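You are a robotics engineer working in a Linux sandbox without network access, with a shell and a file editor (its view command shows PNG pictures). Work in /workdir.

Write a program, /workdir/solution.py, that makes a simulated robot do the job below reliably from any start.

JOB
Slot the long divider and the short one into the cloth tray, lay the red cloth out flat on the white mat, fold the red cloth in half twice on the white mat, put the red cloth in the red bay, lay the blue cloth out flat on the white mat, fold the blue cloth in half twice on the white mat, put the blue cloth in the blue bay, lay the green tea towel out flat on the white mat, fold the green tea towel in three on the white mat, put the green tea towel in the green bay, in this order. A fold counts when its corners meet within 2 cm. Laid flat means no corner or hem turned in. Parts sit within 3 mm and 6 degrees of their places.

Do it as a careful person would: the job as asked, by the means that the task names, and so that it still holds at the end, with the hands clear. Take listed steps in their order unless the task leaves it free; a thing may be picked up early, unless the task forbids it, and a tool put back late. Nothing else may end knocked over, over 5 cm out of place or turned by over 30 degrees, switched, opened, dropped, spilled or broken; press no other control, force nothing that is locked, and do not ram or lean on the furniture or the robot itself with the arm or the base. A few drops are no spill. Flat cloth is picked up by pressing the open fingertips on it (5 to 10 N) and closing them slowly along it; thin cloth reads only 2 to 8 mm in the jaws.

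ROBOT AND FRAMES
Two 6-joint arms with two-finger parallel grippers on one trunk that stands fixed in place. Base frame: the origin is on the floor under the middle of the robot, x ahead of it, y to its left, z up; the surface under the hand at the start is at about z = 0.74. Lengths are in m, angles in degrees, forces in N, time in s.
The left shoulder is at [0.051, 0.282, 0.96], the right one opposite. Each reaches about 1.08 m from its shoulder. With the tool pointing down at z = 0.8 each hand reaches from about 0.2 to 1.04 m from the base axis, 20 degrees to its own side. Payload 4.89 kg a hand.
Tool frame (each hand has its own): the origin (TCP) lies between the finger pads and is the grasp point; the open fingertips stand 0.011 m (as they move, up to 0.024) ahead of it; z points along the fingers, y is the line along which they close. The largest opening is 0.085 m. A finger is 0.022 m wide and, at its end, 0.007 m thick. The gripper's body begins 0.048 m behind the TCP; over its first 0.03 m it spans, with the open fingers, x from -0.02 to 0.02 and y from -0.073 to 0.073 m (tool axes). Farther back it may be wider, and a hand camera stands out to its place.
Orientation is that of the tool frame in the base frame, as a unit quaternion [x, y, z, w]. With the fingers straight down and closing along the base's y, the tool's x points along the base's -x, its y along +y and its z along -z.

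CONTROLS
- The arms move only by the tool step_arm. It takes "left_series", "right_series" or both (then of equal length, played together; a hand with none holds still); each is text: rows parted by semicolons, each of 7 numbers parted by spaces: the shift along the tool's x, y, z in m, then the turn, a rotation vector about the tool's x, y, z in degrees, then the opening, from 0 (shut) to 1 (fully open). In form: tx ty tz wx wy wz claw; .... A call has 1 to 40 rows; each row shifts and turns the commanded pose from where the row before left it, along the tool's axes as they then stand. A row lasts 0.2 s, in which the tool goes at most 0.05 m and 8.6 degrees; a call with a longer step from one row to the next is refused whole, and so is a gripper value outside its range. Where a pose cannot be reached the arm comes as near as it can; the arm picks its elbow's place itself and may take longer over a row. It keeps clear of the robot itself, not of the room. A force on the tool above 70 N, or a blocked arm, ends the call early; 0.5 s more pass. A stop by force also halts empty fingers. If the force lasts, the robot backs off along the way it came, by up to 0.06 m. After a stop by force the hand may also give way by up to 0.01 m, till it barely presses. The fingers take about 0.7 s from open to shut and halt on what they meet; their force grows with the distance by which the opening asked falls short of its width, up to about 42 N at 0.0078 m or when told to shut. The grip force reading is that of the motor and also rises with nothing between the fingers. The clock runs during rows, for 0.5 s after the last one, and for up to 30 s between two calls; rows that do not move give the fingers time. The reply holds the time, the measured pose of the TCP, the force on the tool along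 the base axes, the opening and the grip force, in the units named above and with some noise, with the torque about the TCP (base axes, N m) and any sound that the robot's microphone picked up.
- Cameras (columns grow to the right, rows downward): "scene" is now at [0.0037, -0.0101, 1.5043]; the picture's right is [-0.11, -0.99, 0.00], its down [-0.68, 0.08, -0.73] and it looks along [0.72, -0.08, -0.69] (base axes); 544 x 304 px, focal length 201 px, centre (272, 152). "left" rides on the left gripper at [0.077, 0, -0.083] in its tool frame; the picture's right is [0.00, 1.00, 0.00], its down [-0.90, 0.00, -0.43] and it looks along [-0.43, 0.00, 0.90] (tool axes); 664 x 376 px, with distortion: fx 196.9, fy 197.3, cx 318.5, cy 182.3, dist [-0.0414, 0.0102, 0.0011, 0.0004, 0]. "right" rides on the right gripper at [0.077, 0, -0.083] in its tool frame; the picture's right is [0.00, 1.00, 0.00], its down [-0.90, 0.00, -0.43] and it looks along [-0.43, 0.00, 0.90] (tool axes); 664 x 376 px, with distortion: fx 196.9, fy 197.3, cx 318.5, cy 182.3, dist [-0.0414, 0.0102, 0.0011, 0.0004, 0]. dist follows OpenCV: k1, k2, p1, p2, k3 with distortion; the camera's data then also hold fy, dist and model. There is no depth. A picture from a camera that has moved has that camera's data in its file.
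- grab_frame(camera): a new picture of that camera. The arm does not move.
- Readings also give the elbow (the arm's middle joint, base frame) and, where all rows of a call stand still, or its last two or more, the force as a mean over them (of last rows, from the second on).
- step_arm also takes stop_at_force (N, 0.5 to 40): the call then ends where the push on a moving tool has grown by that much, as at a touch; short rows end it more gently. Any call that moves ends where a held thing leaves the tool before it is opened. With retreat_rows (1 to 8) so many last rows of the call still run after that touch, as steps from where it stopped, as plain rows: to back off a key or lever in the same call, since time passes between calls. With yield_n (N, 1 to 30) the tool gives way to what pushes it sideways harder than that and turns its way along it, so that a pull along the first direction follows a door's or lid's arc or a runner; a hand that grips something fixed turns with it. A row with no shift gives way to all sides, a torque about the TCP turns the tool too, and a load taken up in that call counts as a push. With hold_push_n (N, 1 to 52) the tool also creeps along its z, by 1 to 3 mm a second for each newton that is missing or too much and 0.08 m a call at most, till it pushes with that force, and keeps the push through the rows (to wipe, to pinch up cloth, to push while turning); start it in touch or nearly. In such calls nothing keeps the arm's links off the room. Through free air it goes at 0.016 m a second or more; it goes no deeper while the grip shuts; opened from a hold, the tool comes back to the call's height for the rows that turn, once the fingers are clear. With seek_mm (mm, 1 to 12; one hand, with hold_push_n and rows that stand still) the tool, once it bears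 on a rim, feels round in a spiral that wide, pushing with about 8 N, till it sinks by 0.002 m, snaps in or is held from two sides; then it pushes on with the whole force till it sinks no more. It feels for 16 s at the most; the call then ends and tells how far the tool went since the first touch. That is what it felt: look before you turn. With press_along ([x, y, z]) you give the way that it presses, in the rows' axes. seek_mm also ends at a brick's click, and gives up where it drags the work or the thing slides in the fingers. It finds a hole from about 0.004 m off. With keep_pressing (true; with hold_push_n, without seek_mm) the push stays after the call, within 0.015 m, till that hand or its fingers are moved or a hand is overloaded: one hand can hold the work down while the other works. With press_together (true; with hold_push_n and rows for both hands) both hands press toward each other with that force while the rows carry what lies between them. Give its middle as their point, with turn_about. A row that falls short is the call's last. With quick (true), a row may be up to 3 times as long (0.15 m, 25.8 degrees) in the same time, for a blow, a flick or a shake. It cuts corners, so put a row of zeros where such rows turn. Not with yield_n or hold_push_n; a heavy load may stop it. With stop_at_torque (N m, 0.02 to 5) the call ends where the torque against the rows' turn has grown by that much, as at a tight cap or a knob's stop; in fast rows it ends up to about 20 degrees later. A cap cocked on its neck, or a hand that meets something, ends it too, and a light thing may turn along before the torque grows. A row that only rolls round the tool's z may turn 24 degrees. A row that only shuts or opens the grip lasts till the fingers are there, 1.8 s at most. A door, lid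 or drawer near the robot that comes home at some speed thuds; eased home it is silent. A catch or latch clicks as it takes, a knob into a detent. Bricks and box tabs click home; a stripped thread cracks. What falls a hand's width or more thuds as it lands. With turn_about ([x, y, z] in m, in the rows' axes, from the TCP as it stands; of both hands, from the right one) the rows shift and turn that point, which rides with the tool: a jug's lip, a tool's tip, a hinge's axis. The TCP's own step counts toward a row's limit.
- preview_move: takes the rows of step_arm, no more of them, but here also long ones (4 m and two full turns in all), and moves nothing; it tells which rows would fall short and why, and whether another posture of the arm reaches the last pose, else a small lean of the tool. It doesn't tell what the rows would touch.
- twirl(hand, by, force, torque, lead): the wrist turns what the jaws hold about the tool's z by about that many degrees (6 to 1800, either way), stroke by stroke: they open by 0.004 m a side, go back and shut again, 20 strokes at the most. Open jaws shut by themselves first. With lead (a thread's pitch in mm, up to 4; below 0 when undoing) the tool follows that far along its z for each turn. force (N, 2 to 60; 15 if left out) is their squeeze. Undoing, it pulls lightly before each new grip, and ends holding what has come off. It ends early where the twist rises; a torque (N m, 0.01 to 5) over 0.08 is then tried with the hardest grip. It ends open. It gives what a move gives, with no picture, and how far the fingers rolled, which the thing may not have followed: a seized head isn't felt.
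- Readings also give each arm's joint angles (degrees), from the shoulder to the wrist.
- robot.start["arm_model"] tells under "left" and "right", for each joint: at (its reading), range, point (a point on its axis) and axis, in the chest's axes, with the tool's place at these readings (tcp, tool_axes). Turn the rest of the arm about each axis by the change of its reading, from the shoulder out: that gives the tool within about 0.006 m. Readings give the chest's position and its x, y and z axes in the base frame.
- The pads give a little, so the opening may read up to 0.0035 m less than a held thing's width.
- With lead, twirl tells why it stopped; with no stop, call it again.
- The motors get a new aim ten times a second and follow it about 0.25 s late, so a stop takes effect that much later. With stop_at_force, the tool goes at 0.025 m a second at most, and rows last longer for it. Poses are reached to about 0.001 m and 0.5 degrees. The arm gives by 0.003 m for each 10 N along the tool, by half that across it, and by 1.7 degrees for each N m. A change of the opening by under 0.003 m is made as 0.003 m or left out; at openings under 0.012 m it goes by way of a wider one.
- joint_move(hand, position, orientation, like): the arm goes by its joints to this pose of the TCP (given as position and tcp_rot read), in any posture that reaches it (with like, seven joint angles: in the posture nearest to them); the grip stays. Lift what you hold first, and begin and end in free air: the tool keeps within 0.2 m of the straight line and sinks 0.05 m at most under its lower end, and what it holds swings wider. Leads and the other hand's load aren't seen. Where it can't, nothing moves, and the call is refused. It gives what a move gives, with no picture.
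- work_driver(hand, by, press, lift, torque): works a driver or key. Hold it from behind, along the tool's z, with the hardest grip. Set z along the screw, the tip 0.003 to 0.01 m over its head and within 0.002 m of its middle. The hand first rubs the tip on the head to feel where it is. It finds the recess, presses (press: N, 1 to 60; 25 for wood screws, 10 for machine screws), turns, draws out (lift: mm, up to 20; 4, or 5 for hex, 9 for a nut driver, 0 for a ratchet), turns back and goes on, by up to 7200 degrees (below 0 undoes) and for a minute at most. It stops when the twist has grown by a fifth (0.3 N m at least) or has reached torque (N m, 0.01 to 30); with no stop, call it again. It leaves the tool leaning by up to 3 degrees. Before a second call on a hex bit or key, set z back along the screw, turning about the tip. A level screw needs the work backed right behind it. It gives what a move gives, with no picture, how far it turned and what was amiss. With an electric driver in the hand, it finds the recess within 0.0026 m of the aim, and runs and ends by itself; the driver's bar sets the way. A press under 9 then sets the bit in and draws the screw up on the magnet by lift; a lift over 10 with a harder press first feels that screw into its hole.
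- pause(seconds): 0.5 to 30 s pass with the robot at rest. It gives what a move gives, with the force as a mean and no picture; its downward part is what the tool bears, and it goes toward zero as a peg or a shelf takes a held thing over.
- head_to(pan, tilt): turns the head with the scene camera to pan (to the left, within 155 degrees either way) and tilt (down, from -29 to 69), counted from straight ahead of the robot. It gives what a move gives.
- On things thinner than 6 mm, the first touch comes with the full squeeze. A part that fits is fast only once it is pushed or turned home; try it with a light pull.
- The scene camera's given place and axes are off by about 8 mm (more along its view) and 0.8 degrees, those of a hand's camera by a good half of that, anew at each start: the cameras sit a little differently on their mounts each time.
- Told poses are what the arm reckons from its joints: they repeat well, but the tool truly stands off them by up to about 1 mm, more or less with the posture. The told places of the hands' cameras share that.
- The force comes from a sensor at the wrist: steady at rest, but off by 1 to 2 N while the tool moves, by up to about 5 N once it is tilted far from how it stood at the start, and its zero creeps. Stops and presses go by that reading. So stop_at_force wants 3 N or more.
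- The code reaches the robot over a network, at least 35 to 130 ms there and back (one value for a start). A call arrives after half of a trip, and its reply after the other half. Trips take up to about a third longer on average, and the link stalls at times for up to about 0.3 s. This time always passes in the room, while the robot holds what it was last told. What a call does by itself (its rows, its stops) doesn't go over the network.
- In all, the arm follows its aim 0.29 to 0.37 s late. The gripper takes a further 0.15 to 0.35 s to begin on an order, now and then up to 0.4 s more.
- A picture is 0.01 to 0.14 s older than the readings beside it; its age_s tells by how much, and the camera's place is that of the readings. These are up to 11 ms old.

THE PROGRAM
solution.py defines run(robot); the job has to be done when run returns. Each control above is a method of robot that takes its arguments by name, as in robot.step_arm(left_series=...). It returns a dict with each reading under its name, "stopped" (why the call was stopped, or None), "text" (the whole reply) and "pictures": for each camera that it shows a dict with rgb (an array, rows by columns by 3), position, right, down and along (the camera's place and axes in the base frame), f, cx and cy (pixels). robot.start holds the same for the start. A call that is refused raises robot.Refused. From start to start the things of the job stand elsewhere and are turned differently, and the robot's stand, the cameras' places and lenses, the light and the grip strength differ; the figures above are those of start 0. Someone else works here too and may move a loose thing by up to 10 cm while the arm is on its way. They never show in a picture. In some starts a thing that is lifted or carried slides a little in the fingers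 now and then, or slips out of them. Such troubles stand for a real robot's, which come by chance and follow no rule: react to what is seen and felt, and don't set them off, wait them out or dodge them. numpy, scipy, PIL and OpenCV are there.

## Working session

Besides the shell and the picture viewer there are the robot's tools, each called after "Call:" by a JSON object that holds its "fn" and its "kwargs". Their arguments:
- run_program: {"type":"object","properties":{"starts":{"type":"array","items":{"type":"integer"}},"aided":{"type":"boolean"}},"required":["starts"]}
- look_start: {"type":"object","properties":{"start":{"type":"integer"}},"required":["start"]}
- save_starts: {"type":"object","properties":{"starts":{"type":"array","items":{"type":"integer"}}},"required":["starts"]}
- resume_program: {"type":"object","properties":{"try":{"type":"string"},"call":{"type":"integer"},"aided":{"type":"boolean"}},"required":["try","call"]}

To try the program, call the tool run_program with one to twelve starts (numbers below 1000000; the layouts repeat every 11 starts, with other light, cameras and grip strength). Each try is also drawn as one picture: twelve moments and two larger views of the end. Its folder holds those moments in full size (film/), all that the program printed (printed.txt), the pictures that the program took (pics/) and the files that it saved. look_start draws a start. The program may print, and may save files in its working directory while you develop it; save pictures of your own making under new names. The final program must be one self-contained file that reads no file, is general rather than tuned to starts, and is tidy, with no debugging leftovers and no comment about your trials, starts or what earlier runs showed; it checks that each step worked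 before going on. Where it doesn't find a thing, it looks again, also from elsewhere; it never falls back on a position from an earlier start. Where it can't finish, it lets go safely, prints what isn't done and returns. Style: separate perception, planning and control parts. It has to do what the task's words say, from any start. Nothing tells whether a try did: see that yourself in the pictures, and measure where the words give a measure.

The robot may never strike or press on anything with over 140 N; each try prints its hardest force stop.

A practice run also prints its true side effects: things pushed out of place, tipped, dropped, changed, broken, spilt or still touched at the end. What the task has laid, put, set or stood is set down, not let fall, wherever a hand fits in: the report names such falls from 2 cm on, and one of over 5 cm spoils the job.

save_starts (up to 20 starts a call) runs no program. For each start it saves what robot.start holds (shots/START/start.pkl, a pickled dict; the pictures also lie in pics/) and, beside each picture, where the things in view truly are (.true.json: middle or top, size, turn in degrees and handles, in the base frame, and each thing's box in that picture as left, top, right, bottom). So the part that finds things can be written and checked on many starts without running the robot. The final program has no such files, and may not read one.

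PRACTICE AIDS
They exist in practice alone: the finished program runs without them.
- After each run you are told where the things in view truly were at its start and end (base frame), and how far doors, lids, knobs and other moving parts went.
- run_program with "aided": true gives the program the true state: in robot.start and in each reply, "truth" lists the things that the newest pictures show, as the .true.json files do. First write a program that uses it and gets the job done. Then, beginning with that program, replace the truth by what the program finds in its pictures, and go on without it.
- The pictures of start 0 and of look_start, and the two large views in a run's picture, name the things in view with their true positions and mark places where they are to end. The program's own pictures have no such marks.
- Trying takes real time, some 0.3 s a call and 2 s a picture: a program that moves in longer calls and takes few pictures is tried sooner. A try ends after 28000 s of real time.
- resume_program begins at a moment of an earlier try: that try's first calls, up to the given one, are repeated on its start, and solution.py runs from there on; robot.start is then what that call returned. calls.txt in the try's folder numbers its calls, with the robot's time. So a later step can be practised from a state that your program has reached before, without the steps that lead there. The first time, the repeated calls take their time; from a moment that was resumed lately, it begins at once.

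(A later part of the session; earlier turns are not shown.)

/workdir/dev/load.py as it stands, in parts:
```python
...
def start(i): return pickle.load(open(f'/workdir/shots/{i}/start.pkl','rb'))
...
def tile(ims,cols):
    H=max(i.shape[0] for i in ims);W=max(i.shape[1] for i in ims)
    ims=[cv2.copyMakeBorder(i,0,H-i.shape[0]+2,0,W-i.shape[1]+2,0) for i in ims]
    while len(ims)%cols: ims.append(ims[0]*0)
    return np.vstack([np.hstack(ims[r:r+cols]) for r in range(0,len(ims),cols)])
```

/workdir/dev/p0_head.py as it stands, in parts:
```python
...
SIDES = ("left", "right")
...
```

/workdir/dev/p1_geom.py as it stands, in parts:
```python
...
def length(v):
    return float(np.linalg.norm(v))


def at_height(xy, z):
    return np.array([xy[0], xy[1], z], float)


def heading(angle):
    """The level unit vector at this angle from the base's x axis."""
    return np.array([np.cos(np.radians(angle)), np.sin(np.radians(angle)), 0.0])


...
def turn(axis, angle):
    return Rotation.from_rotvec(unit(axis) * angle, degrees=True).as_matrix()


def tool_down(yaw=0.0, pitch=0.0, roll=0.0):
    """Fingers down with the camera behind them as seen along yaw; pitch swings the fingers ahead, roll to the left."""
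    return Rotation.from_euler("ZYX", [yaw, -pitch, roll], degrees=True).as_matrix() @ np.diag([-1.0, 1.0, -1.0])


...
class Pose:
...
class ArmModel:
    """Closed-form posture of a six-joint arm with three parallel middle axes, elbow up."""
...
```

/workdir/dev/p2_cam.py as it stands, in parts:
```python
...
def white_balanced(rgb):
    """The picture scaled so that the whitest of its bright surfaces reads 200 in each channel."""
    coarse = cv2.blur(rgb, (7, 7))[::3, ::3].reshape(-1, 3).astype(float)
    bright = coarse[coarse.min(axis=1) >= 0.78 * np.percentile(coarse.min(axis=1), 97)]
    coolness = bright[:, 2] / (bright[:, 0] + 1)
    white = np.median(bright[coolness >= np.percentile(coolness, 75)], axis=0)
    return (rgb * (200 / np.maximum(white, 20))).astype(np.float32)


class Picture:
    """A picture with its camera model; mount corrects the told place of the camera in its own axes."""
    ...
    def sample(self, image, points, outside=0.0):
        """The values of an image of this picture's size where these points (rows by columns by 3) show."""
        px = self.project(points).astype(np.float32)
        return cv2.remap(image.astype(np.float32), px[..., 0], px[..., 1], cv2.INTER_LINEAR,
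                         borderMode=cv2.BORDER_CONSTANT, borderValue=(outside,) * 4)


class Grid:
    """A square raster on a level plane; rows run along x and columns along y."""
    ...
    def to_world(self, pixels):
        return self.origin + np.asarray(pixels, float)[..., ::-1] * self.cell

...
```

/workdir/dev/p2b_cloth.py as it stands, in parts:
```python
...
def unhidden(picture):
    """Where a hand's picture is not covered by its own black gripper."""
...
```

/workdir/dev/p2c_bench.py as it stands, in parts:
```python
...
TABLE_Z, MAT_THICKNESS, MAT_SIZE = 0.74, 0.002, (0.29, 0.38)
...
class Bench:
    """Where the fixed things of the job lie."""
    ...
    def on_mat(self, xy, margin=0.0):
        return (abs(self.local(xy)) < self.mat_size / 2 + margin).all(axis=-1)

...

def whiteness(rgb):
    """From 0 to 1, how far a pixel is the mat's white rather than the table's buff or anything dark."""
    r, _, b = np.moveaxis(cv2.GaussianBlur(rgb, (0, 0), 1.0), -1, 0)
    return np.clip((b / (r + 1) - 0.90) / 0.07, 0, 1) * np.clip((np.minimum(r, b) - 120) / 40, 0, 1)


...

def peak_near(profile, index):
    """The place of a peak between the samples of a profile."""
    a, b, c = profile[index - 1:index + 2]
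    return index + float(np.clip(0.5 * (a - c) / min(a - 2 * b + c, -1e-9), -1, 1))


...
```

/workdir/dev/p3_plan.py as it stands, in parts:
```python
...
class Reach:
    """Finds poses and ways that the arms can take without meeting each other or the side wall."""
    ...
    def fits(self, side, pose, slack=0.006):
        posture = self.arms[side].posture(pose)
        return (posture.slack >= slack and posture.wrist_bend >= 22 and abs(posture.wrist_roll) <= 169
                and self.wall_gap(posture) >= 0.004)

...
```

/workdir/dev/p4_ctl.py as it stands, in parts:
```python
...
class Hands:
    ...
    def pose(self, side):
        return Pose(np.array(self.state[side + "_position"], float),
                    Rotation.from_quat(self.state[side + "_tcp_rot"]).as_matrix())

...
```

```bash
cd /workdir; cat dev/p4_ctl.py dev/p4b_mover.py dev/p5_cloth.py
```

```text
# ======================================================================================
# Control
# ======================================================================================

ROW_SHIFT, ROW_TURN, ROW_TIME, MAX_ROWS = 0.048, 8.4, 0.2, 40


class Hands:
    """The two arms: turns poses into rows, plays them and keeps the newest readings."""

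    def __init__(self, robot):
        self.robot = robot
        self.state = dict(robot.start)
        self.claw = {s: min(1.0, self.opening(s) / MAX_OPENING) for s in SIDES}
        self.mount = {s: None for s in SIDES}

    def pose(self, side):
        return Pose(np.array(self.state[side + "_position"], float),
                    Rotation.from_quat(self.state[side + "_tcp_rot"]).as_matrix())

    def poses(self):
        return {side: self.pose(side) for side in SIDES}

    def opening(self, side):
        return float(self.state[side + "_opening"])

    def force(self, side):
        return np.array(self.state[side + "_force"], float)

    def call(self, control, **arguments):
        try:
            reply = getattr(self.robot, control)(**arguments)
        except self.robot.Refused as refusal:
            raise Setback(f"the robot refused a move: {refusal}") from None
        self.state.update(reply)
        return reply

    def look(self, camera):
        return Picture(self.call("grab_frame", camera=camera)["pictures"][camera], self.mount.get(camera))

    def wait(self, seconds):
        self.call("pause", seconds=seconds)

    def play(self, tracks, **options):
        """Plays, for each hand, a list of (pose, claw) with one entry a row; returns why it stopped, or None."""
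        rows = {}
        for side, track in tracks.items():
            here, rows[side] = self.pose(side), []
            for pose, claw in track:
                step = here.inverse() @ pose
                spin = Rotation.from_matrix(step.R).as_rotvec(degrees=True)
                rows[side].append(" ".join(f"{v:.5f}" for v in (*step.p, *spin, np.clip(claw, 0, 1))))
                here = pose
        count = len(next(iter(rows.values())))
        for first in range(0, count, MAX_ROWS):
            series = {side + "_series": "; ".join(r[first:first + MAX_ROWS]) for side, r in rows.items()}
            reply = self.call("step_arm", **series, **options)
            for side, track in tracks.items():
                self.claw[side] = track[min(first + MAX_ROWS, count) - 1][1]
            if reply["stopped"]:
                return reply["stopped"]
        return None

    def move(self, *legs, **options):
        """Moves through legs; each is a dict of a pose and a claw ("left", "left_claw", ...), "speed" or "rows"."""
        sides = [s for s in SIDES if any(s in leg or s + "_claw" in leg for leg in legs)]
        here = {s: (self.pose(s), self.claw[s]) for s in sides}
        tracks = {s: [] for s in sides}
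        stride = 2.9 if options.get("quick") else 1.0
        for leg in legs:
            goal = {s: (leg.get(s, here[s][0]), leg.get(s + "_claw", here[s][1])) for s in sides}
            shift = min(ROW_SHIFT * stride, leg.get("speed", 1.0) * ROW_TIME)
            count = max(leg.get("rows", 1), *(int(np.ceil(max(
                length(goal[s][0].p - here[s][0].p) / shift,
                here[s][0].angle_to(goal[s][0]) / (ROW_TURN * stride)))) for s in sides))
            for s in sides:
                (a, claw_a), (b, claw_b) = here[s], goal[s]
                tracks[s] += [(a.towards(b, k / count), claw_a + (claw_b - claw_a) * k / count)
                              for k in range(1, count + 1)]
            here = goal
        return self.play(tracks, **options)

    def nudge(self, steps, **options):
        """Plays, for each hand, rows of (shift in the base frame, claw), counted from the commanded pose."""
        tracks = {}
        for side, rows in steps.items():
            shifts = np.cumsum([shift for shift, _ in rows], axis=0)
            tracks[side] = [(self.pose(side).shifted(shift), claw) for shift, (_, claw) in zip(shifts, rows)]
        return self.play(tracks, **options)


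class Mover:
    """Planned motion of the hands through free air."""

    def __init__(self, hands, reach):
        self.hands, self.reach = hands, reach

    def legs(self, goal, start=None, **extra):
        points = self.reach.route(start or self.hands.poses(), goal)
        if points is None:
            raise Setback("there is no free way for the hands")
        return [dict(point, **extra) for point in points]

    def go(self, goal, **extra):
        stopped = self.hands.move(*self.legs(goal, **extra))
        if stopped:
            raise Setback(f"a move was cut short: {stopped}")

    def rest_pose(self, side):
        return Pose(np.array([0.48, 0.36 if side == "left" else -0.36, 1.02]), tool_down(0))

    def rest(self, *sides):
        self.go({side: self.rest_pose(side) for side in sides})


def survey(hands, mover):
    """Finds the mat with the head's camera, then calibrates the hands' cameras on it; returns the Bench."""
    reach = mover.reach
    mover.rest(*SIDES)
    for pan in (-12, 15, -35):
        hands.call("head_to", pan=pan, tilt=43)
        bench = find_mat(hands.look("scene"))
        if bench is None:
            continue
        reach.wall_y = bench.mat[1] - 0.555
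        views = {side: [] for side in SIDES}
        for side in SIDES:
            base = reach.arms[side].base[:2]
            out = unit(bench.mat - base)
            radius = min(length(bench.mat - base) - 0.02, 0.82)
            for yaw, height, tilt, back in ((-115, 0.30, 0, 0), (-45, 0.13, 0, 0), (20, 0.26, 28, 0.1), (115, 0.2, 0, 0)):
                place = at_height(base + (radius - back) * out, bench.mat_z + height)
                pose = reach.lean(side, Pose(place, tilted(reach.outward(side, place) + yaw, tilt * out)))
                if pose:
                    mover.go({side: pose}, **{side + "_claw": 1.0})
                    hands.wait(0.5)
                    views[side].append(hands.look(side))
            mover.rest(side)
        mounts, bench, misfit = calibrate(views, bench)
        if misfit < 0.001:
            hands.mount = mounts
            reach.wall_y = bench.mat[1] - 0.555
            return bench
    raise Setback("the white mat was not found")


ARM_STIFFNESS = 3300.0      # N for each m that the tool is pressed down
PINCH_CLAW = 0.4


class ClothHandler:
    """Looks at cloths, pinches them up and lays them out."""

    def __init__(self, hands, mover, bench):
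        self.hands, self.mover, self.bench = hands, mover, bench
        self.reach = mover.reach
        self.planner = ClothPlanner(self.reach, bench)
        self.chance = np.random.default_rng(0)
        self.pictures = []

    def view(self, cloth, at, height=0.29):
        """The cloth's outline as both hands see it from over this place."""
        goal = {}
        for side, aside in zip(SIDES, (0.135, -0.135)):
            for pull in (0.0, 0.06, 0.12, 0.2):
                place = at + [0, aside] + pull * unit(self.reach.arms[side].base[:2] - at)
                goal[side] = self.reach.lean(side, Pose(at_height(place, self.bench.mat_z + height), tool_down(0)))
                if goal[side] and length(yaw_and_tilt(goal[side].R)[1]) < 25:
                    break
        self.mover.go({s: pose or self.mover.rest_pose(s) for s, pose in goal.items()}, left_claw=1, right_claw=1)
        self.pictures = [self.hands.look(side) for side in SIDES]
        return find_outline(self.pictures, cloth.colour, at, self.bench.mat_z + 0.003,
                            lambda points: self.bench.local(points)[..., 1] < -0.215)

    def pinch(self, spots, press, claw=PINCH_CLAW):
        """Presses the fingertips on the cloth with about this force and shuts them; True if each hand holds cloth."""
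        hands, still = self.hands, np.zeros(3)
        above = {s: self.reach.lean(s, pose.backed(0.05).raised(0.04), 0.004) or pose.backed(0.05) for s, pose in spots.items()}
        if len(spots) == 1:
            idle = SIDES["left" in spots]
            self.mover.go({idle: self.mover.rest_pose(idle)})
        hands.move(*self.mover.legs(above, **{s + "_claw": claw for s in spots}), {s: p.backed(0.05) for s, p in spots.items()},
                   dict({s: p.raised(0.015) for s, p in spots.items()}, speed=0.12), dict(rows=4))
        zero = {s: hands.force(s)[2] for s in spots}
        sink = {s: spots[s].p - hands.pose(s).p - 0.0002 * UP for s in spots}
        for _ in range(4):
            hands.nudge({s: [(0.7 * sink[s], claw), (0.3 * sink[s], claw)] + [(still, claw)] * 3 for s in spots})
            push = {s: hands.force(s)[2] - zero[s] for s in spots}
            sink = {s: -0.0013 * UP * (push[s] < 1.0) for s in spots}
            if min(push.values()) >= 1.0:
                break
        rows = {}
        for s, pose in spots.items():
            sway = 0.0006 * unit(pose.R[:, 0] * [1, 1, 0])
            rows[s] = [((push[s] - press) / ARM_STIFFNESS * UP, claw)] * 1 + [(still, claw)]
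            rows[s] += [(0.0002 * UP + sway * (-1) ** k, claw * (1 - k / 5)) for k in range(1, 6)]
            rows[s] += [(sway * (-1) ** k, 0.0) for k in range(3)]
        hands.nudge(rows)
        return self.holding(spots)

    def holding(self, sides):
        return all(self.hands.opening(side) > 0.0006 for side in sides)

    def let_go(self, sides):
        away = {s: self.hands.pose(s).backed(0.06) for s in sides}
        self.hands.move({s + "_claw": 0.5 for s in sides}, dict(rows=1), away)

    def lift_and_lay(self, move, cloth):
        hands, rig = self.hands, Rig(self.reach, move.spots)
        if not self.pinch(move.spots, 4.0 if move.hold.kind == "hem" else 1.5):
            return self.let_go(move.spots)
        hands.move(*[dict(poses, speed=0.18) for poses in rig.path(move.rise)], dict(rows=1))
        self.note("lifted")
        if move.hold.kind == "ends" and rig.span < cloth.diagonal - 0.05:
            rig.span = cloth.diagonal - 0.05
            taut = hands.move(dict(rig.poses(*move.rise[-1]), speed=0.02), stop_at_force=3)
            rig.span = length(hands.pose("left").p - hands.pose("right").p) - (0.004 if taut else 0.0)
        hands.move(*[dict(poses, speed=0.15) for poses in rig.path(move.fall)])
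        self.note("laid")
        self.let_go(move.spots)

    def note(self, tag):
        pass

    def choose(self, outline, cloth, tried):
        """The most promising Move for a cloth that lies like this."""
        off_mat = not self.bench.on_mat(outline.centre)
        holds = hem_holds(outline, cloth) + single_holds(outline, cloth, 0.6 if off_mat else 0.2)
        holds += [] if off_mat else end_holds(outline, cloth)
        others = [colour_map(self.pictures, c, outline.grid, self.bench.mat_z)[0] > 1
                  for c in ("red", "green", "blue") if c != cloth.colour]
        room = ndimage.distance_transform_edt(~np.any(others, axis=0)) * outline.grid.cell
        for hold in holds:
            px = np.clip(outline.grid.to_pixels(np.array(hold.places)).astype(int), 0, outline.grid.count - 1)
            hold.promise *= np.interp(room[px[:, 1], px[:, 0]].min(), [0.03, 0.06], [0.05, 1.0])
            hold.promise *= 0.75 ** tried[-3:].count(hold.kind) * self.chance.uniform(0.9, 1.1)
        best, worth = None, 0.0
        for hold in sorted(holds, key=lambda h: -h.promise):
            if hold.promise <= worth:
                break
            move = self.planner.plan(hold, outline.centre, cloth)
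            if move and hold.promise * np.exp(-0.2 * move.cost) > worth:
                best, worth = move, hold.promise * np.exp(-0.2 * move.cost)
        if best is None:
            raise Setback(f"no hold on the {cloth.name} is within reach")
        return best
```

```bash
cd /workdir; cat dev/dbg.py dev/draw.py dev/devlib.py dev/x7.py dev/build.sh dev/sum.sh dev/rows.py dev/load.py; cat dev/fake.py
```

```text
# ---- development only ----
import time, pickle, traceback
np.set_printoptions(precision=3,suppress=True,linewidth=200)
_LOG=[None]; _N=[0]; _T0=time.time(); _H=[None]
def log(*a):
    if _LOG[0] is None: _LOG[0]=open('log.txt','w')
    print(*a,file=_LOG[0],flush=True)
_call0=Hands.call
def _call(self,control,**k):
    _H[0]=self
    t=time.time(); c=self.state['clock']; r=_call0(self,control,**k); _N[0]+=1
    s=self.state
    extra=[l for l in r['text'].split('\n') if not l.startswith(('clock','left_','right_','chest','head','left joints','right joints','taken','hardest','stops so'))]
    log(f"[{_N[0]}] {control} {k.get('camera','')} {time.time()-t:.0f}s t={s['clock']}",
        *[f"{h[0]}:{np.array(s[h+'_position'])} o={s[h+'_opening']} F={s[h+'_force']}" for h in SIDES if h+'_series' in k],' | '.join(extra)[:230])
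    if control=='grab_frame':
        d=dict(r['pictures'][k['camera']]); rgb=d.pop('rgb')
        cv2.imwrite(f"g{_N[0]:04d}_{k['camera']}.png",rgb[...,::-1])
        m=self.mount.get(k['camera'])
        pickle.dump(dict(cam=d,truth=r.get('truth'),mount=None if m is None else (m.p,m.R),state={a:b for a,b in s.items() if a.startswith(SIDES)}),open(f"g{_N[0]:04d}_{k['camera']}.pkl",'wb'))
    return r
Hands.call=_call
def truth(name):
    for t in _H[0].state.get('truth') or []:
        if t['name'].startswith(name) and 'bay' not in t['name'].replace(name,'') and 'gun' not in t['name']: return t
def show(name,tag=''):
    t=truth(name)
    if t is None: return
    c=np.array(t['own_corners']); log('    *',tag,name,'open',t['lies_open'],c.tolist(),'sides',np.linalg.norm(c-np.roll(c,-1,0),axis=1),'top',t['top_z'])
    return c
def draw(pic,o,t=None,holds=(),text='',half=0.22,z=0.742):
    g=Grid(o.centre,half,0.001); im=pic.sample(pic.rgb,g.points(z)); im=(255*(np.clip(im,0,255)/255)**0.75).astype(np.uint8)[...,::-1].copy()
    P=lambda q:tuple(int(v) for v in g.to_pixels(q))
    cv2.polylines(im,[g.to_pixels(o.points).astype(np.int32)],True,(0,255,255),1)
    for c in o.corners():
        cv2.line(im,P(c.at),P(c.at-0.012*c.inward),(255,0,255),1); cv2.putText(im,f'{c.likeness*100:.0f}',P(c.at-0.02*c.inward+[0.005,-0.01]),0,0.5,(120,0,120),1)
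    if t:
        for q in t['own_corners']: cv2.circle(im,P(q),3,(0,255,0),-1)
        text=f"{text} op {t['lies_open']} A{o.area*1e4:.0f}"
    for k,h in enumerate(holds):
        col=(255,200,0) if k==0 else (200,200,200)
        for q in h.places: cv2.circle(im,P(q),9 if k==0 else 4,col,2 if k==0 else 1)
        if len(h.places)==2: cv2.line(im,P(h.places[0]),P(h.places[1]),col,1)
        if k==0: text+=f' {h.kind} {h.promise:.2f}'
    cv2.putText(im,text,(3,im.shape[0]-6),0,0.6,(0,0,0),3); cv2.putText(im,text,(3,im.shape[0]-6),0,0.6,(255,255,255),1)
    return im

STARTS={0: [0.6675, 0.2465, 1.0654], 1: [0.6712, 0.2277, 0.9949], 2: [0.6816, 0.1825, 0.9824], 3: [0.6405, 0.3532, 1.0058], 4: [0.7074, 0.3465, 0.9877], 5: [0.6525, 0.363, 0.9832], 6: [0.6418, 0.0818, 1.0111], 7: [0.5961, 0.2202, 1.0212], 8: [0.5319, 0.2737, 0.9953], 9: [0.5954, 0.0459, 0.9921], 10: [0.6101, 0.248, 1.0794]}
def which(robot): return min(STARTS,key=lambda k:length(np.array(STARTS[k])-robot.start['left_position']))
CL={'red':Cloth('red cloth','red',0.245,0.245),'blue':Cloth('blue cloth','blue',0.245,0.245),'green':Cloth('green tea towel','green',0.36,0.25)}
CUR=[None]
def aided_setup(robot):
    H=Hands(robot); _H[0]=H; st=robot.start
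    reach=Reach({h:ArmModel(st['arm_model'][h],np.array(st['chest position'])) for h in SIDES})
    mat=np.array(truth('white mat')['top']); reach.wall_y=mat[1]-0.555
    bench=Bench(mat[:2],0.0,np.array([0.29,0.38]),0.742,0.572)
    W=ClothHandler(H,Mover(H,reach),bench); W.note=lambda tag:show(CUR[0].colour,tag)
    return W
def snap(W,o,move=None,text=''):
    cv2.imwrite(f'd{_N[0]:04d}.png',draw(W.pictures[1],o,truth(CUR[0].colour),[move.hold] if move else [],text))
def fold_arc(W,spots,shift,roll=0,peak=0.75,end_h=0.012):
    H=W.hands; rig=Rig(W.reach,spots); z=W.bench.mat_z; r=length(shift)/2; d=unit(shift)
    legs=[]
    for a in np.linspace(0,np.pi,11)[1:]:
        k=(1-np.cos(a))/2; mid=rig.middle+shift*k; h=peak*r*np.sin(a)+end_h*k
        g={}
        for s,P in spots.items():
            R=turn(np.r_[left_of(d),0],roll*k)@P.R
            tip=at_height(P.p[:2]+shift*k,z+h+touch_height(R)-0.0235*abs(R[2,2]))
            off=0.0235*(R[:,2]-P.R[:,2]); off[2]=0
            g[s]=W.reach.lean(s,Pose(at_height(P.p[:2]+shift*k,z+h+touch_height(R))-off,R),0.006)
        legs.append(dict(g,speed=0.1))
    H.move(*legs,dict(rows=1)); W.note('over')
    W.let_go(spots)
def run(robot):
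    W=aided_setup(robot); H=W.hands; k=which(robot); log('layout',k)
    colour={1:'green',4:'green',6:'green',3:'blue',7:'blue'}.get(k,'red'); C=CUR[0]=CL[colour]
    work=W.bench.mat+[0,np.clip(-0.02-W.bench.mat[1],-0.06,0.06)]
    try:
        at=np.array(truth(colour)['centre'][:2]); tried=[]
        for i in range(7):
            o=W.view(C,at); W.note('view'); at=work
            if truth(colour)['lies_open']>0.94: break
            t=time.time(); m=W.choose(o,C,tried); tried.append(m.hold.kind); snap(W,o,m,str(k))
            log('   plan',m.hold.kind,round(m.hold.promise,2),'cost',round(m.cost,2),'spin',round(m.fall[0][2]),'draw',round(wrap(bearing(m.hold.outward)+m.fall[0][2])),list(m.spots),f'{time.time()-t:.1f}s')
            W.lift_and_lay(m,C)
        else: o=W.view(C,at); W.note('view')
        snap(W,o,None,str(k))
        if truth(colour)['lies_open']>0.94 and colour!='green':
            inset,claw,roll={0:(.022,.4,0),2:(.012,.4,0),3:(.015,.25,0),5:(.022,.4,35),7:(.012,.4,35),8:(.015,.25,35),9:(.015,.25,0),10:(.008,.3,0)}[k]
            log('   fold',inset,claw,roll)
            c=np.array(truth(colour)['own_corners'])[:,:2]; c=c[np.argsort(c[:,0])]; near=c[:2][np.argsort(-c[:2,1])]; far=c[2:][np.argsort(-c[2:,1])]
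            u=unit(far[1]-far[0]); d=near.mean(0)-far.mean(0)
            pl={'left':far[0]+u*SIDE_INSET+unit(d)*inset,'right':far[1]-u*SIDE_INSET+unit(d)*inset}
            spots=W.planner.pinch_choices(pl,u)[0][1]
            log('   held',W.pinch(spots,4,claw)); W.note('pinched')
            fold_arc(W,spots,unit(d)*(length(d)-2*inset-0.01-claw*0.0425),roll)
            o=W.view(C,at); W.note('fold1'); snap(W,o,None,f'{k} f1')
            box=cv2.boxPoints(cv2.minAreaRect(o.points.astype(np.float32))); box=box[np.argsort(box[:,1])]
            a,b=box[2:].mean(0),box[:2].mean(0); d=b-a; inset=0.012 if k%2 else 0.022
            spots=W.planner.pinch_choices({'right':a+unit(d)*inset},left_of(d))[0][1]
            log('   held',W.pinch(spots,8,0.4),inset,H.opening('right')); W.note('pinched')
            fold_arc(W,spots,unit(d)*(length(d)-2*inset-0.027),roll,end_h=0.016)
            o=W.view(C,at); W.note('fold2'); snap(W,o,None,f'{k} f2')
    except Exception: log(traceback.format_exc())
    log('real',time.time()-_T0)
#!/bin/bash
# usage: build.sh [extra files]; the parts first, then the extras
cd /workdir; cat dev/p[0-9]*.py "$@" > solution.py; python3 -m py_compile solution.py && wc -l solution.py
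#!/bin/bash
# one line per run: plans and resulting openness
for d in $(ls -d runs/$1_start* | sort -V); do echo -n "$(basename $d | cut -d t -f3): "; grep -v '^\[' $d/log.txt | awk '/plan/{printf "%s(%s,d%s) ",$2,$3,$9} /\* view/{printf "%s ",$5} /^real/{printf "| %ds",$2} /Error|Setback/{printf "%s ",$0}'; echo; done
import sys,glob,cv2,numpy as np
exec(open('/workdir/dev/load.py').read())
run,size,cols=sys.argv[1],int(sys.argv[2]),int(sys.argv[3]); ims=[]
for s in sys.argv[4:]:
    row=[cv2.resize(cv2.imread(f),(size,size),interpolation=cv2.INTER_AREA) for f in sorted(glob.glob(f'/workdir/runs/{run}_start{s}/d*.png'))]
    ims+=row+[row[0]*0]*(-len(row)%cols)
cv2.imwrite('/workdir/v/a.png',tile(ims,cols))
import sys, os, pickle, json, glob
PARTS=sorted(glob.glob('/workdir/dev/p[0-9]*.py'))
for f in PARTS: exec(compile(open(f).read(),f,'exec'))
np.set_printoptions(precision=3,suppress=True,linewidth=200)
def start(i): return pickle.load(open(f'/workdir/shots/{i}/start.pkl','rb'))
def shot(path,mount=True):
    path=path.rsplit('.',1)[0]
    d=pickle.load(open(path+'.pkl','rb')); d['cam']['rgb']=cv2.imread(path+'.png')[...,::-1].copy()
    p=Picture(d['cam'],Pose(*d['mount']) if mount and d.get('mount') is not None else None); p.truth={t['name']:t for t in d['truth'] or []}; p.state=d['state']; p.name=path
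    return p
def tile(ims,cols):
    H=max(i.shape[0] for i in ims);W=max(i.shape[1] for i in ims)
    ims=[cv2.copyMakeBorder(i,0,H-i.shape[0]+2,0,W-i.shape[1]+2,0) for i in ims]
    while len(ims)%cols: ims.append(ims[0]*0)
    return np.vstack([np.hstack(ims[r:r+cols]) for r in range(0,len(ims),cols)])
# kinematic stand-in for catching errors: python3 dev/fake.py START picture-folder
import sys,os,pickle,glob,numpy as np,cv2
from scipy.spatial.transform import Rotation as Ro
class Fake:
    class Refused(Exception): pass
    def __init__(s,i,folder):
        s.start=pickle.load(open(f'/workdir/shots/{i}/start.pkl','rb')); s.st={k:v for k,v in s.start.items() if k!='pictures'}
        s.g={c:sorted(glob.glob(f'{folder}/g*_{c}.pkl')) for c in ('left','right','scene')}; s.n={c:0 for c in s.g}
        s.st['truth']=s.start['truth']=pickle.load(open(s.g['left'][0],'rb'))['truth']; s.st['stopped']=None; s.st['text']=''
    def step_arm(s,**k):
        for h in ('left','right'):
            if h+'_series' not in k: continue
            p=np.array(s.st[h+'_position']); R=Ro.from_quat(s.st[h+'_tcp_rot'])
            rows=k[h+'_series'].split(';'); assert len(rows)<=40
            for r in rows:
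                v=np.array(r.split(),float); assert np.linalg.norm(v[:3])<=0.05 and np.linalg.norm(v[3:6])<=8.6,v
                p=p+R.apply(v[:3]); R=R*Ro.from_rotvec(v[3:6],degrees=True)
            s.st.update({h+'_position':p.round(4).tolist(),h+'_tcp_rot':R.as_quat().tolist(),h+'_opening':max(0.002,round(v[6]*0.085,4)),h+'_force':[0,0,round(max(0,0.7665-p[2])*3300,1)]})
        s.st['clock']=round(s.st['clock']+0.2*len(rows)+0.5,1)
        return dict(s.st)
    def pause(s,**k): return dict(s.st)
    head_to=pause
    def grab_frame(s,camera):
        f=s.g[camera][s.n[camera]%len(s.g[camera])]; s.n[camera]+=1
        d=pickle.load(open(f,'rb')); d['cam']['rgb']=cv2.imread(f[:-3]+'png')[...,::-1].copy(); s.st['truth']=d['truth']
        return dict(pictures={camera:d['cam']},truth=d['truth'],text='')
r=Fake(int(sys.argv[1]),os.path.abspath(sys.argv[2])); os.makedirs('/tmp/fk',exist_ok=True); os.chdir('/tmp/fk')
g={'__name__':'sol'}; import types; m=types.ModuleType('sol'); sys.modules['sol']=m
exec(compile(open('/workdir/solution.py').read(),'/workdir/solution.py','exec'),m.__dict__); m.run(r)
```

```bash
cd /workdir; cat > /tmp/a.py <<'E'
exec(open('/workdir/dev/load.py').read())
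ims=[]
for i in range(11):
    s=start(i)
    row=[]
    for c in ('scene','right'):
        rgb=np.asarray(s['pictures'][c]['rgb']); row.append(cv2.resize(rgb[...,::-1],(400,224),interpolation=cv2.INTER_AREA))
    ims.append(np.hstack(row))
cv2.imwrite('v/a.png',tile(ims,2))
E
python3 /tmp/a.py
```

```text
(no output)
```

View /workdir/v/a.png

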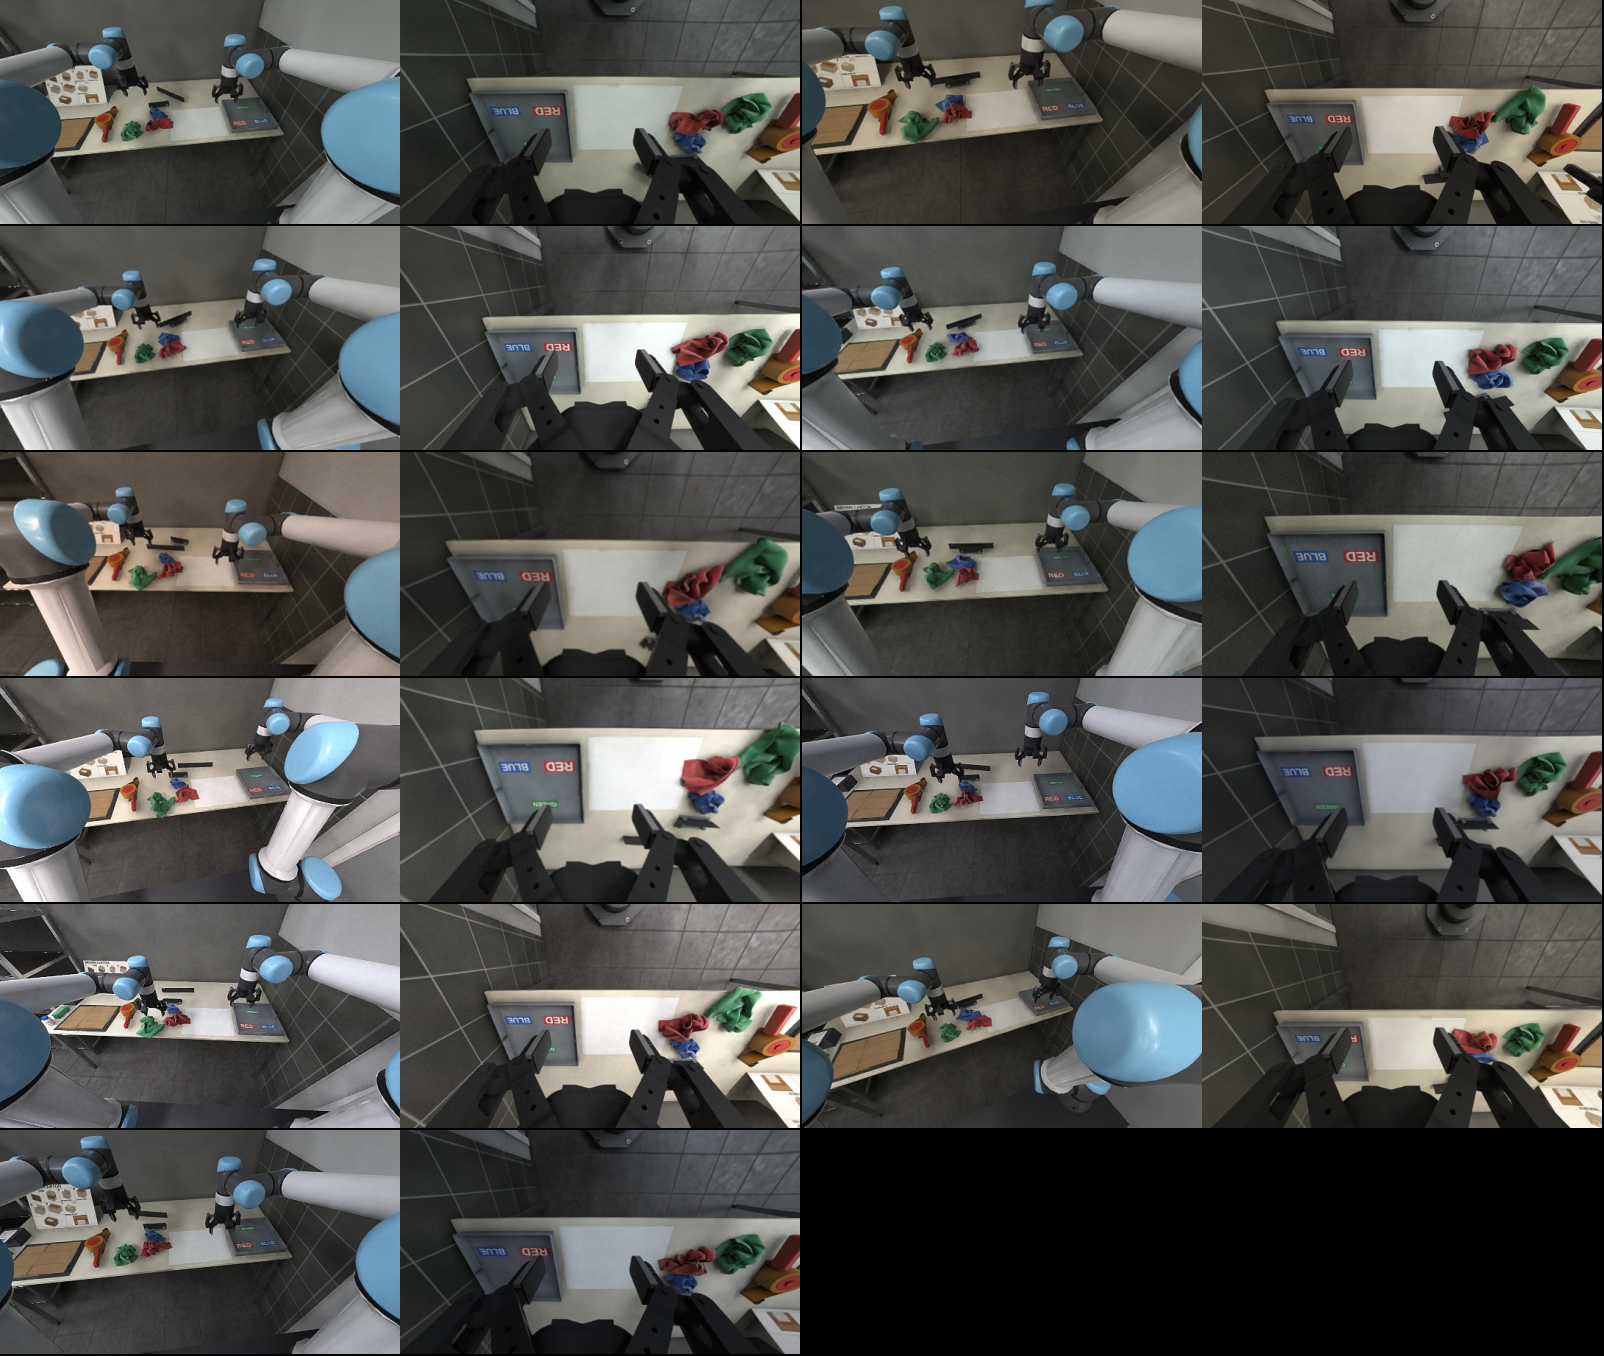

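```bash
cd /workdir; python3 - <<'E'
import re
f='dev/p2_cam.py'; s=open(f).read()
s=s.replace('''    coolness = bright[:, 2] / (bright[:, 0] + 1)
    white = np.median(bright[coolness >= np.percentile(coolness, 75)], axis=0)
''','''    coolness = bright[:, 2] / (bright[:, 0] + 1)
    plain = coolness <= 1.2 * np.percentile(coolness, 25)
    white = np.median(bright[plain & (coolness >= np.percentile(coolness[plain], 80))], axis=0)
''')
open(f,'w').write(s)
f='dev/p2c_bench.py'; s=open(f).read()
a=s.index('def whiteness'); b=s.index('def peak_near')
s=s[:a]+'''def whiteness(picture):
    """From 0 to 1, how far a pixel is the mat's white rather than the table's buff or anything dark."""
    r, _, b = np.moveaxis(cv2.GaussianBlur(picture.rgb, (0, 0), 1.5), -1, 0)
    bright, coolness = np.clip((np.minimum(r, b) - 110) / 40, 0, 1), b / (r + 1)
    buff = np.percentile(coolness[bright > 0.5], 20)
    return np.clip((coolness / buff - 1.03) / 0.06, 0, 1) * bright


def find_mat(pictures):
    """The bench as far as pictures from high above tell it, or None if they show no mat."""
    grid, best = Grid((0.75, 0.0), 0.9, 0.005), (0.0, None, None)
    points = grid.points(TABLE_Z)
    weights = [(p.sample(unhidden(p), points) > 0.99) / np.linalg.norm(points - p.pose.p, axis=2) ** 4 for p in pictures]
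    seen = (sum(weights) > 0).astype(np.float32)
    white = (sum(w * p.sample(whiteness(p), points) for w, p in zip(weights, pictures)) / (sum(weights) + 1e-9))
    cells = Grid((0.0025, 0.0025), 0.3025, grid.cell).points(0.0)

    def mean_over(shape):
        kernel = (shape / shape.sum()).astype(np.float32)
        return cv2.filter2D(white.astype(np.float32), -1, kernel) / np.maximum(cv2.filter2D(seen, -1, kernel), 0.6)

    for yaw in np.arange(-20, 21, 2.0):
        shape = Bench(np.zeros(2), yaw, np.array(MAT_SIZE), TABLE_Z, 0.0)
        inner = shape.on_mat(cells)
        score = mean_over(inner) - 0.8 * mean_over(shape.on_mat(cells, 0.03) & ~inner)
        if score.max() > best[0]:
            best = (score.max(), grid.to_world(cv2.minMaxLoc(score)[3]), yaw)
    score, mat, yaw = best
    return Bench(mat, yaw, np.array(MAT_SIZE), TABLE_Z + MAT_THICKNESS, mat[0] - 0.168) if score > 0.4 else None


'''+s[b:]
open(f,'w').write(s)
E
cat > /tmp/a.py <<'E'
exec(open('/workdir/dev/load.py').read().replace("open(f).read()","open(f).read().replace('    score, mat, yaw = best','    score, mat, yaw = best; print(round(float(score),2),end=\" \")')"))
for i in range(11):
    s=start(i); t=[x for x in json.load(open(glob.glob(f'shots/{i}/pics/*right.true.json')[0])) ] if 0 else None
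    for cams in (('right',),('left','right')):
        b=find_mat([Picture(s['pictures'][c]) for c in cams]); print(i,b and (b.mat,b.yaw),end='  |  ')
    print()
E
python3 /tmp/a.py
```

```text
0.94 0 (array([ 0.735, -0.08 ]), np.float64(2.0))  |  0.88 0 (array([ 0.74 , -0.085]), np.float64(-2.0))  |  
0.94 1 (array([ 0.73, -0.13]), np.float64(0.0))  |  0.89 1 (array([ 0.735, -0.13 ]), np.float64(-2.0))  |  
0.94 2 (array([ 0.73 , -0.175]), np.float64(0.0))  |  0.92 2 (array([ 0.735, -0.17 ]), np.float64(2.0))  |  
0.92 3 (array([ 0.745, -0.085]), np.float64(0.0))  |  0.9 3 (array([ 0.745, -0.085]), np.float64(-2.0))  |  
0.91 4 (array([ 0.74, -0.03]), np.float64(-2.0))  |  0.9 4 (array([ 0.74, -0.03]), np.float64(-2.0))  |  
0.96 5 (array([ 0.735, -0.08 ]), np.float64(0.0))  |  0.91 5 (array([ 0.735, -0.085]), np.float64(0.0))  |  
0.93 6 (array([ 0.735, -0.29 ]), np.float64(0.0))  |  0.91 6 (array([ 0.735, -0.29 ]), np.float64(0.0))  |  
0.93 7 (array([ 0.735, -0.085]), np.float64(2.0))  |  0.92 7 (array([ 0.735, -0.085]), np.float64(2.0))  |  
0.92 8 (array([ 0.73, -0.04]), np.float64(0.0))  |  0.89 8 (array([ 0.73 , -0.035]), np.float64(0.0))  |  
0.93 9 (array([ 0.725, -0.385]), np.float64(0.0))  |  0.85 9 (array([ 0.735, -0.38 ]), np.float64(-2.0))  |  
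0.94 10 (array([ 0.73 , -0.085]), np.float64(0.0))  |  0.87 10 (array([ 0.735, -0.085]), np.float64(-2.0))  |  
```

```bash
cd /workdir; ls shots/0 shots/0/pics; cat > /tmp/a.py <<'E'
exec(open('/workdir/dev/load.py').read())
def truths(i):
    T={}
    for f in glob.glob(f'shots/{i}/pics/*.true.json'):
        d=json.load(open(f)); d=d if isinstance(d,list) else d.get('things',d)
        for t in d: T[t['name']]=t
    return T
T=truths(1)
for n,t in T.items():
    if 'divid' in n or 'tray' in n or 'stand' in n or 'bay' in n: print(t)
E
python3 /tmp/a.py; grep -h "lifted green" runs/011_start{1,4,6}/log.txt | cut -c1-260 | head -30
```

```text
shots/0:
pics
start.pkl

shots/0/pics:
000_left.json
000_left.png
000_left.true.json
000_right.json
000_right.png
000_right.true.json
000_scene.json
000_scene.png
000_scene.true.json
{'name': 'long divider', 'centre': [1.021, 0.113, 0.771], 'size': [0.314, 0.013, 0.05], 'yaw': -82.0, 'tilt': 0, 'foot_top_z': [0.746, 0.796], 'box': [218, 275, 336, 306]}
{'name': 'short divider', 'centre': [0.978, 0.106, 0.771], 'size': [0.158, 0.003, 0.05], 'yaw': -82.0, 'tilt': 0, 'foot_top_z': [0.746, 0.796], 'box': [232, 265, 300, 291]}
{'name': 'red bay', 'top': [0.692, -0.42, 0.744], 'size': [0.156, 0.159], 'yaw': -90.0}
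{'name': 'blue bay', 'top': [0.692, -0.58, 0.744], 'size': [0.156, 0.159], 'yaw': -90.0}
{'name': 'green bay', 'top': [0.851, -0.5, 0.744], 'size': [0.316, 0.151], 'yaw': -90.0}
{'name': 'divider stand', 'centre': [0.999, 0.11, 0.751], 'size': [0.15, 0.07, 0.022], 'yaw': -82.0, 'tilt': 0, 'foot_top_z': [0.74, 0.762], 'box': [239, 260, 302, 279]}
    * lifted green open 0.11 [[0.773, -0.319, 0.966], [0.743, -0.337, 0.884], [0.792, -0.409, 0.953], [0.721, -0.344, 1.091]] sides [0.089 0.111 0.168 0.138] top 1.182
    * lifted green open 0.12 [[0.803, -0.391, 0.902], [0.784, -0.345, 0.892], [0.78, -0.374, 1.04], [0.737, -0.328, 1.125]] sides [0.051 0.151 0.106 0.241] top 1.187
    * lifted green open 0.14 [[0.653, -0.158, 1.045], [0.612, -0.148, 0.998], [0.635, -0.022, 1.064], [0.661, 0.112, 1.031]] sides [0.063 0.144 0.14  0.27 ] top 1.117
    * lifted green open 0.13 [[0.653, -0.105, 0.989], [0.623, -0.115, 1.016], [0.676, 0.013, 0.864], [0.682, 0.056, 0.893]] sides [0.042 0.206 0.052 0.19 ] top 1.108
    * lifted green open 0.12 [[0.643, -0.117, 1.029], [0.606, -0.119, 1.055], [0.646, 0.036, 0.882], [0.652, 0.069, 0.928]] sides [0.045 0.236 0.057 0.212] top 1.115
    * lifted green open 0.17 [[0.767, 0.054, 1.026], [0.732, 0.097, 1.124], [0.627, 0.137, 0.881], [0.808, 0.146, 0.869]] sides [0.113 0.268 0.182 0.187] top 1.182
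    * lifted green open 0.49 [[0.714, -0.323, 0.756], [0.723, -0.276, 0.826], [0.565, -0.203, 0.656], [0.655, -0.076, 0.75]] sides [0.085 0.243 0.182 0.254] top 0.868
    * lifted green open 0.12 [[0.748, -0.229, 1.171], [0.731, -0.286, 0.981], [0.792, -0.319, 0.808], [0.734, -0.258, 0.887]] sides [0.199 0.186 0.115 0.286] top 1.185
    * lifted green open 0.12 [[0.608, 0.054, 0.817], [0.679, 0.014, 0.934], [0.648, -0.094, 1.086], [0.648, -0.069, 0.898]] sides [0.143 0.189 0.19  0.153] top 1.111
    * lifted green open 0.12 [[0.614, 0.022, 0.821], [0.691, 0.07, 0.932], [0.646, -0.094, 1.084], [0.654, -0.069, 0.896]] sides [0.143 0.228 0.19  0.125] top 1.111
    * lifted green open 0.16 [[0.695, -0.006, 0.953], [0.745, 0.044, 1.073], [0.753, -0.086, 0.916], [0.739, -0.073, 1.087]] sides [0.139 0.204 0.172 0.156] top 1.116
    * lifted green open 0.17 [[0.683, 0.076, 0.943], [0.778, 0.072, 0.884], [0.71, -0.11, 0.944], [0.741, -0.09, 1.095]] sides [0.112 0.203 0.155 0.232] top 1.111
    * lifted green open 0.16 [[0.587, 0.105, 0.831], [0.71, -0.019, 0.954], [0.652, -0.086, 1.091], [0.672, -0.052, 0.905]] sides [0.214 0.163 0.19  0.193] top 1.113
    * lifted green open 0.11 [[0.751, -0.466, 1.181], [0.713, -0.477, 0.998], [0.753, -0.456, 0.833], [0.678, -0.548, 0.916]] sides [0.187 0.171 0.145 0.287] top 1.187
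    * lifted green open 0.18 [[0.747, -0.041, 1.095], [0.754, -0.105, 0.951], [0.745, -0.345, 0.948], [0.723, -0.334, 1.072]] sides [0.158 0.24  0.126 0.295] top 1.124
    * lifted green open 0.16 [[0.653, -0.085, 0.896], [0.652, -0.095, 1.091], [0.68, -0.257, 0.992], [0.581, -0.316, 0.875]] sides [0.195 0.192 0.164 0.243] top 1.114
    * lifted green open 0.15 [[0.699, -0.12, 1.061], [0.666, -0.281, 1.08], [0.715, -0.232, 0.817], [0.593, -0.122, 0.823]] sides [0.165 0.272 0.164 0.261] top 1.109
    * lifted green open 0.16 [[0.859, -0.029, 0.904], [0.846, -0.019, 1.1], [0.678, -0.002, 0.97], [0.614, 0.037, 0.865]] sides [0.197 0.213 0.129 0.257] top 1.119
    * lifted green open 0.15 [[0.695, -0.095, 0.976], [0.727, -0.098, 1.169], [0.751, -0.069, 0.862], [0.739, 0.016, 0.806]] sides [0.196 0.309 0.102 0.208] top 1.174
    * lifted green open 0.21 [[0.627, -0.351, 0.785], [0.63, -0.466, 0.956], [0.674, -0.194, 0.787], [0.647, -0.087, 0.937]] sides [0.206 0.323 0.186 0.305] top 0.976
```

```bash
cd /workdir; cat >> dev/load.py <<'E'
def truths(i):
    T={}
    for f in glob.glob(f'/workdir/shots/{i}/pics/*.true.json'):
        d=json.load(open(f)); d=d if isinstance(d,list) else d.get('things',d)
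        for t in d: T[t['name']]=t
    return T
def reach_of(i):
    st=start(i); r=Reach({h:ArmModel(st['arm_model'][h],np.array(st['chest position'])) for h in SIDES}); r.wall_y=truths(i)['white mat']['top'][1]-0.555; return r
E
cat > /tmp/a.py <<'E'
exec(open('/workdir/dev/load.py').read())
for i in range(11):
    T=truths(i); r=reach_of(i)
    print(i,'stand',T['divider stand']['centre'][:2],T['divider stand']['yaw'])
    for n in ('long divider','short divider'):
        t=T[n]; c=np.array(t['centre']); u=heading(t['yaw']); L=t['size'][0]; top=t['foot_top_z'][1]; out=[]
        for side in SIDES:
            best=None
            for roll in np.arange(0,61,2):
              for sg in (1,-1):
                for flip in (0,180):
                    for pitch in sorted(range(-70,71,5),key=abs):
                        for a in np.linspace(-1,1,5)*(L/2-0.015):
                            R=turn(u,sg*roll)@tool_down(t['yaw']+flip,pitch)
                            if r.fits(side,Pose(at_height(c+a*u,top-0.008),R),0.004) and best is None: best=(int(sg*roll),pitch,flip,round(a,3))
              if best: break
            out.append(best)
        print('    ',n,t['centre'],t['yaw'],'r',[round(length(c[:2]-r.arms[s].base[:2]),3) for s in SIDES],out)
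E
python3 /tmp/a.py 2>&1 | sed 's/np.float64//g'
```

```text
0 stand [0.958, 0.21] -85.0
     long divider [1.071, 0.129, 0.765] 50.0 r [1.052, 1.15] [(-18, 20, 0, (-0.142)), (0, 30, 0, (-0.142))]
     short divider [0.936, 0.209, 0.771] -85.0 r [0.901, 1.078] [(0, 0, 0, (-0.064)), (30, -25, 0, (0.064))]
1 stand [0.999, 0.11] -82.0
     long divider [1.021, 0.113, 0.771] -82.0 r [1.009, 1.099] [(0, 35, 0, (-0.142)), (40, -15, 0, (0.142))]
     short divider [0.978, 0.106, 0.771] -82.0 r [0.97, 1.058] [(0, 15, 0, (-0.064)), (28, -25, 0, (0.064))]
2 stand [1.011, 0.032] -63.0
     long divider [1.031, 0.042, 0.771] -63.0 r [1.042, 1.075] [(0, 10, 0, (-0.142)), None]
     short divider [0.992, 0.022, 0.771] -63.0 r [1.013, 1.031] [(0, 15, 0, (-0.064)), (32, 0, 0, (-0.064))]
Traceback (most recent call last):
  File "/tmp/a.py", line 4, in <module>
    print(i,'stand',T['divider stand']['centre'][:2],T['divider stand']['yaw'])
                    ~^^^^^^^^^^^^^^^^^
KeyError: 'divider stand'
```

```bash
cd /workdir; sed -i "s/    print(i,'stand'.*/    print(i,'stand',T.get('divider stand',{}).get('centre'))/; s/        t=T\[n\]; /        if n not in T: continue\n        t=T[n]; /; s/range(11)/range(3,11)/" /tmp/a.py; python3 /tmp/a.py 2>&1 | sed 's/np.float64//g'
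```

```text
3 stand None
     long divider [1.009, 0.194, 0.771] -65.0 r [0.976, 1.13] [(0, 0, 0, (-0.142)), None]
     short divider [0.969, 0.175, 0.771] -65.0 r [0.942, 1.087] [(0, 0, 0, (-0.064)), None]
4 stand None
     long divider [0.964, 0.29, 0.765] -94.0 r [0.913, 1.15] [(0, 0, 0, (-0.142)), (34, -35, 0, (0.142))]
     short divider [1.058, 0.19, 0.771] -108.0 r [1.024, 1.17] [(28, 0, 0, (0.0)), None]
5 stand [0.962, 0.159, 0.751]
     long divider [0.984, 0.158, 0.771] -92.0 r [0.961, 1.09] [(4, 0, 0, (-0.142)), (14, -40, 0, (0.142))]
     short divider [0.94, 0.16, 0.771] -92.0 r [0.918, 1.054] [(0, 0, 0, (-0.064)), (8, -50, 0, (0.064))]
6 stand [0.959, 0.004, 0.751]
     long divider [1.056, -0.154, 0.765] 84.0 r [1.149, 1.031] [None, (-14, 20, 0, (-0.142))]
     short divider [0.937, 0.006, 0.771] -97.0 r [0.97, 0.975] [(2, 30, 0, (-0.064)), (0, -15, 0, (0.064))]
7 stand None
     long divider [1.073, 0.195, 0.765] 78.0 r [1.038, 1.185] [(-34, 0, 0, (0.0)), None]
     short divider [0.93, 0.202, 0.771] -92.0 r [0.897, 1.07] [(0, 0, 0, (-0.064)), (14, -45, 0, (0.064))]
8 stand None
     long divider [1.109, 0.263, 0.765] -86.0 r [1.061, 1.252] [(34, 0, 0, (-0.142)), None]
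     short divider [0.933, 0.28, 0.771] -90.0 r [0.884, 1.119] [(0, 0, 0, (-0.064)), None]
9 stand None
     long divider [0.978, -0.108, 0.771] -81.0 r [1.059, 0.969] [(0, 30, 0, (-0.142)), (10, 0, 0, (0.071))]
     short divider [0.935, -0.114, 0.771] -81.0 r [1.025, 0.927] [(0, 30, 0, (-0.064)), (0, 0, 0, (0.064))]
10 stand None
     long divider [1.098, 0.28, 0.765] -104.0 r [1.047, 1.252] [(36, 0, 0, (0.071)), None]
     short divider [0.93, 0.21, 0.771] -93.0 r [0.895, 1.074] [(0, 0, 0, (-0.064)), (16, -40, 0, (0.064))]
```

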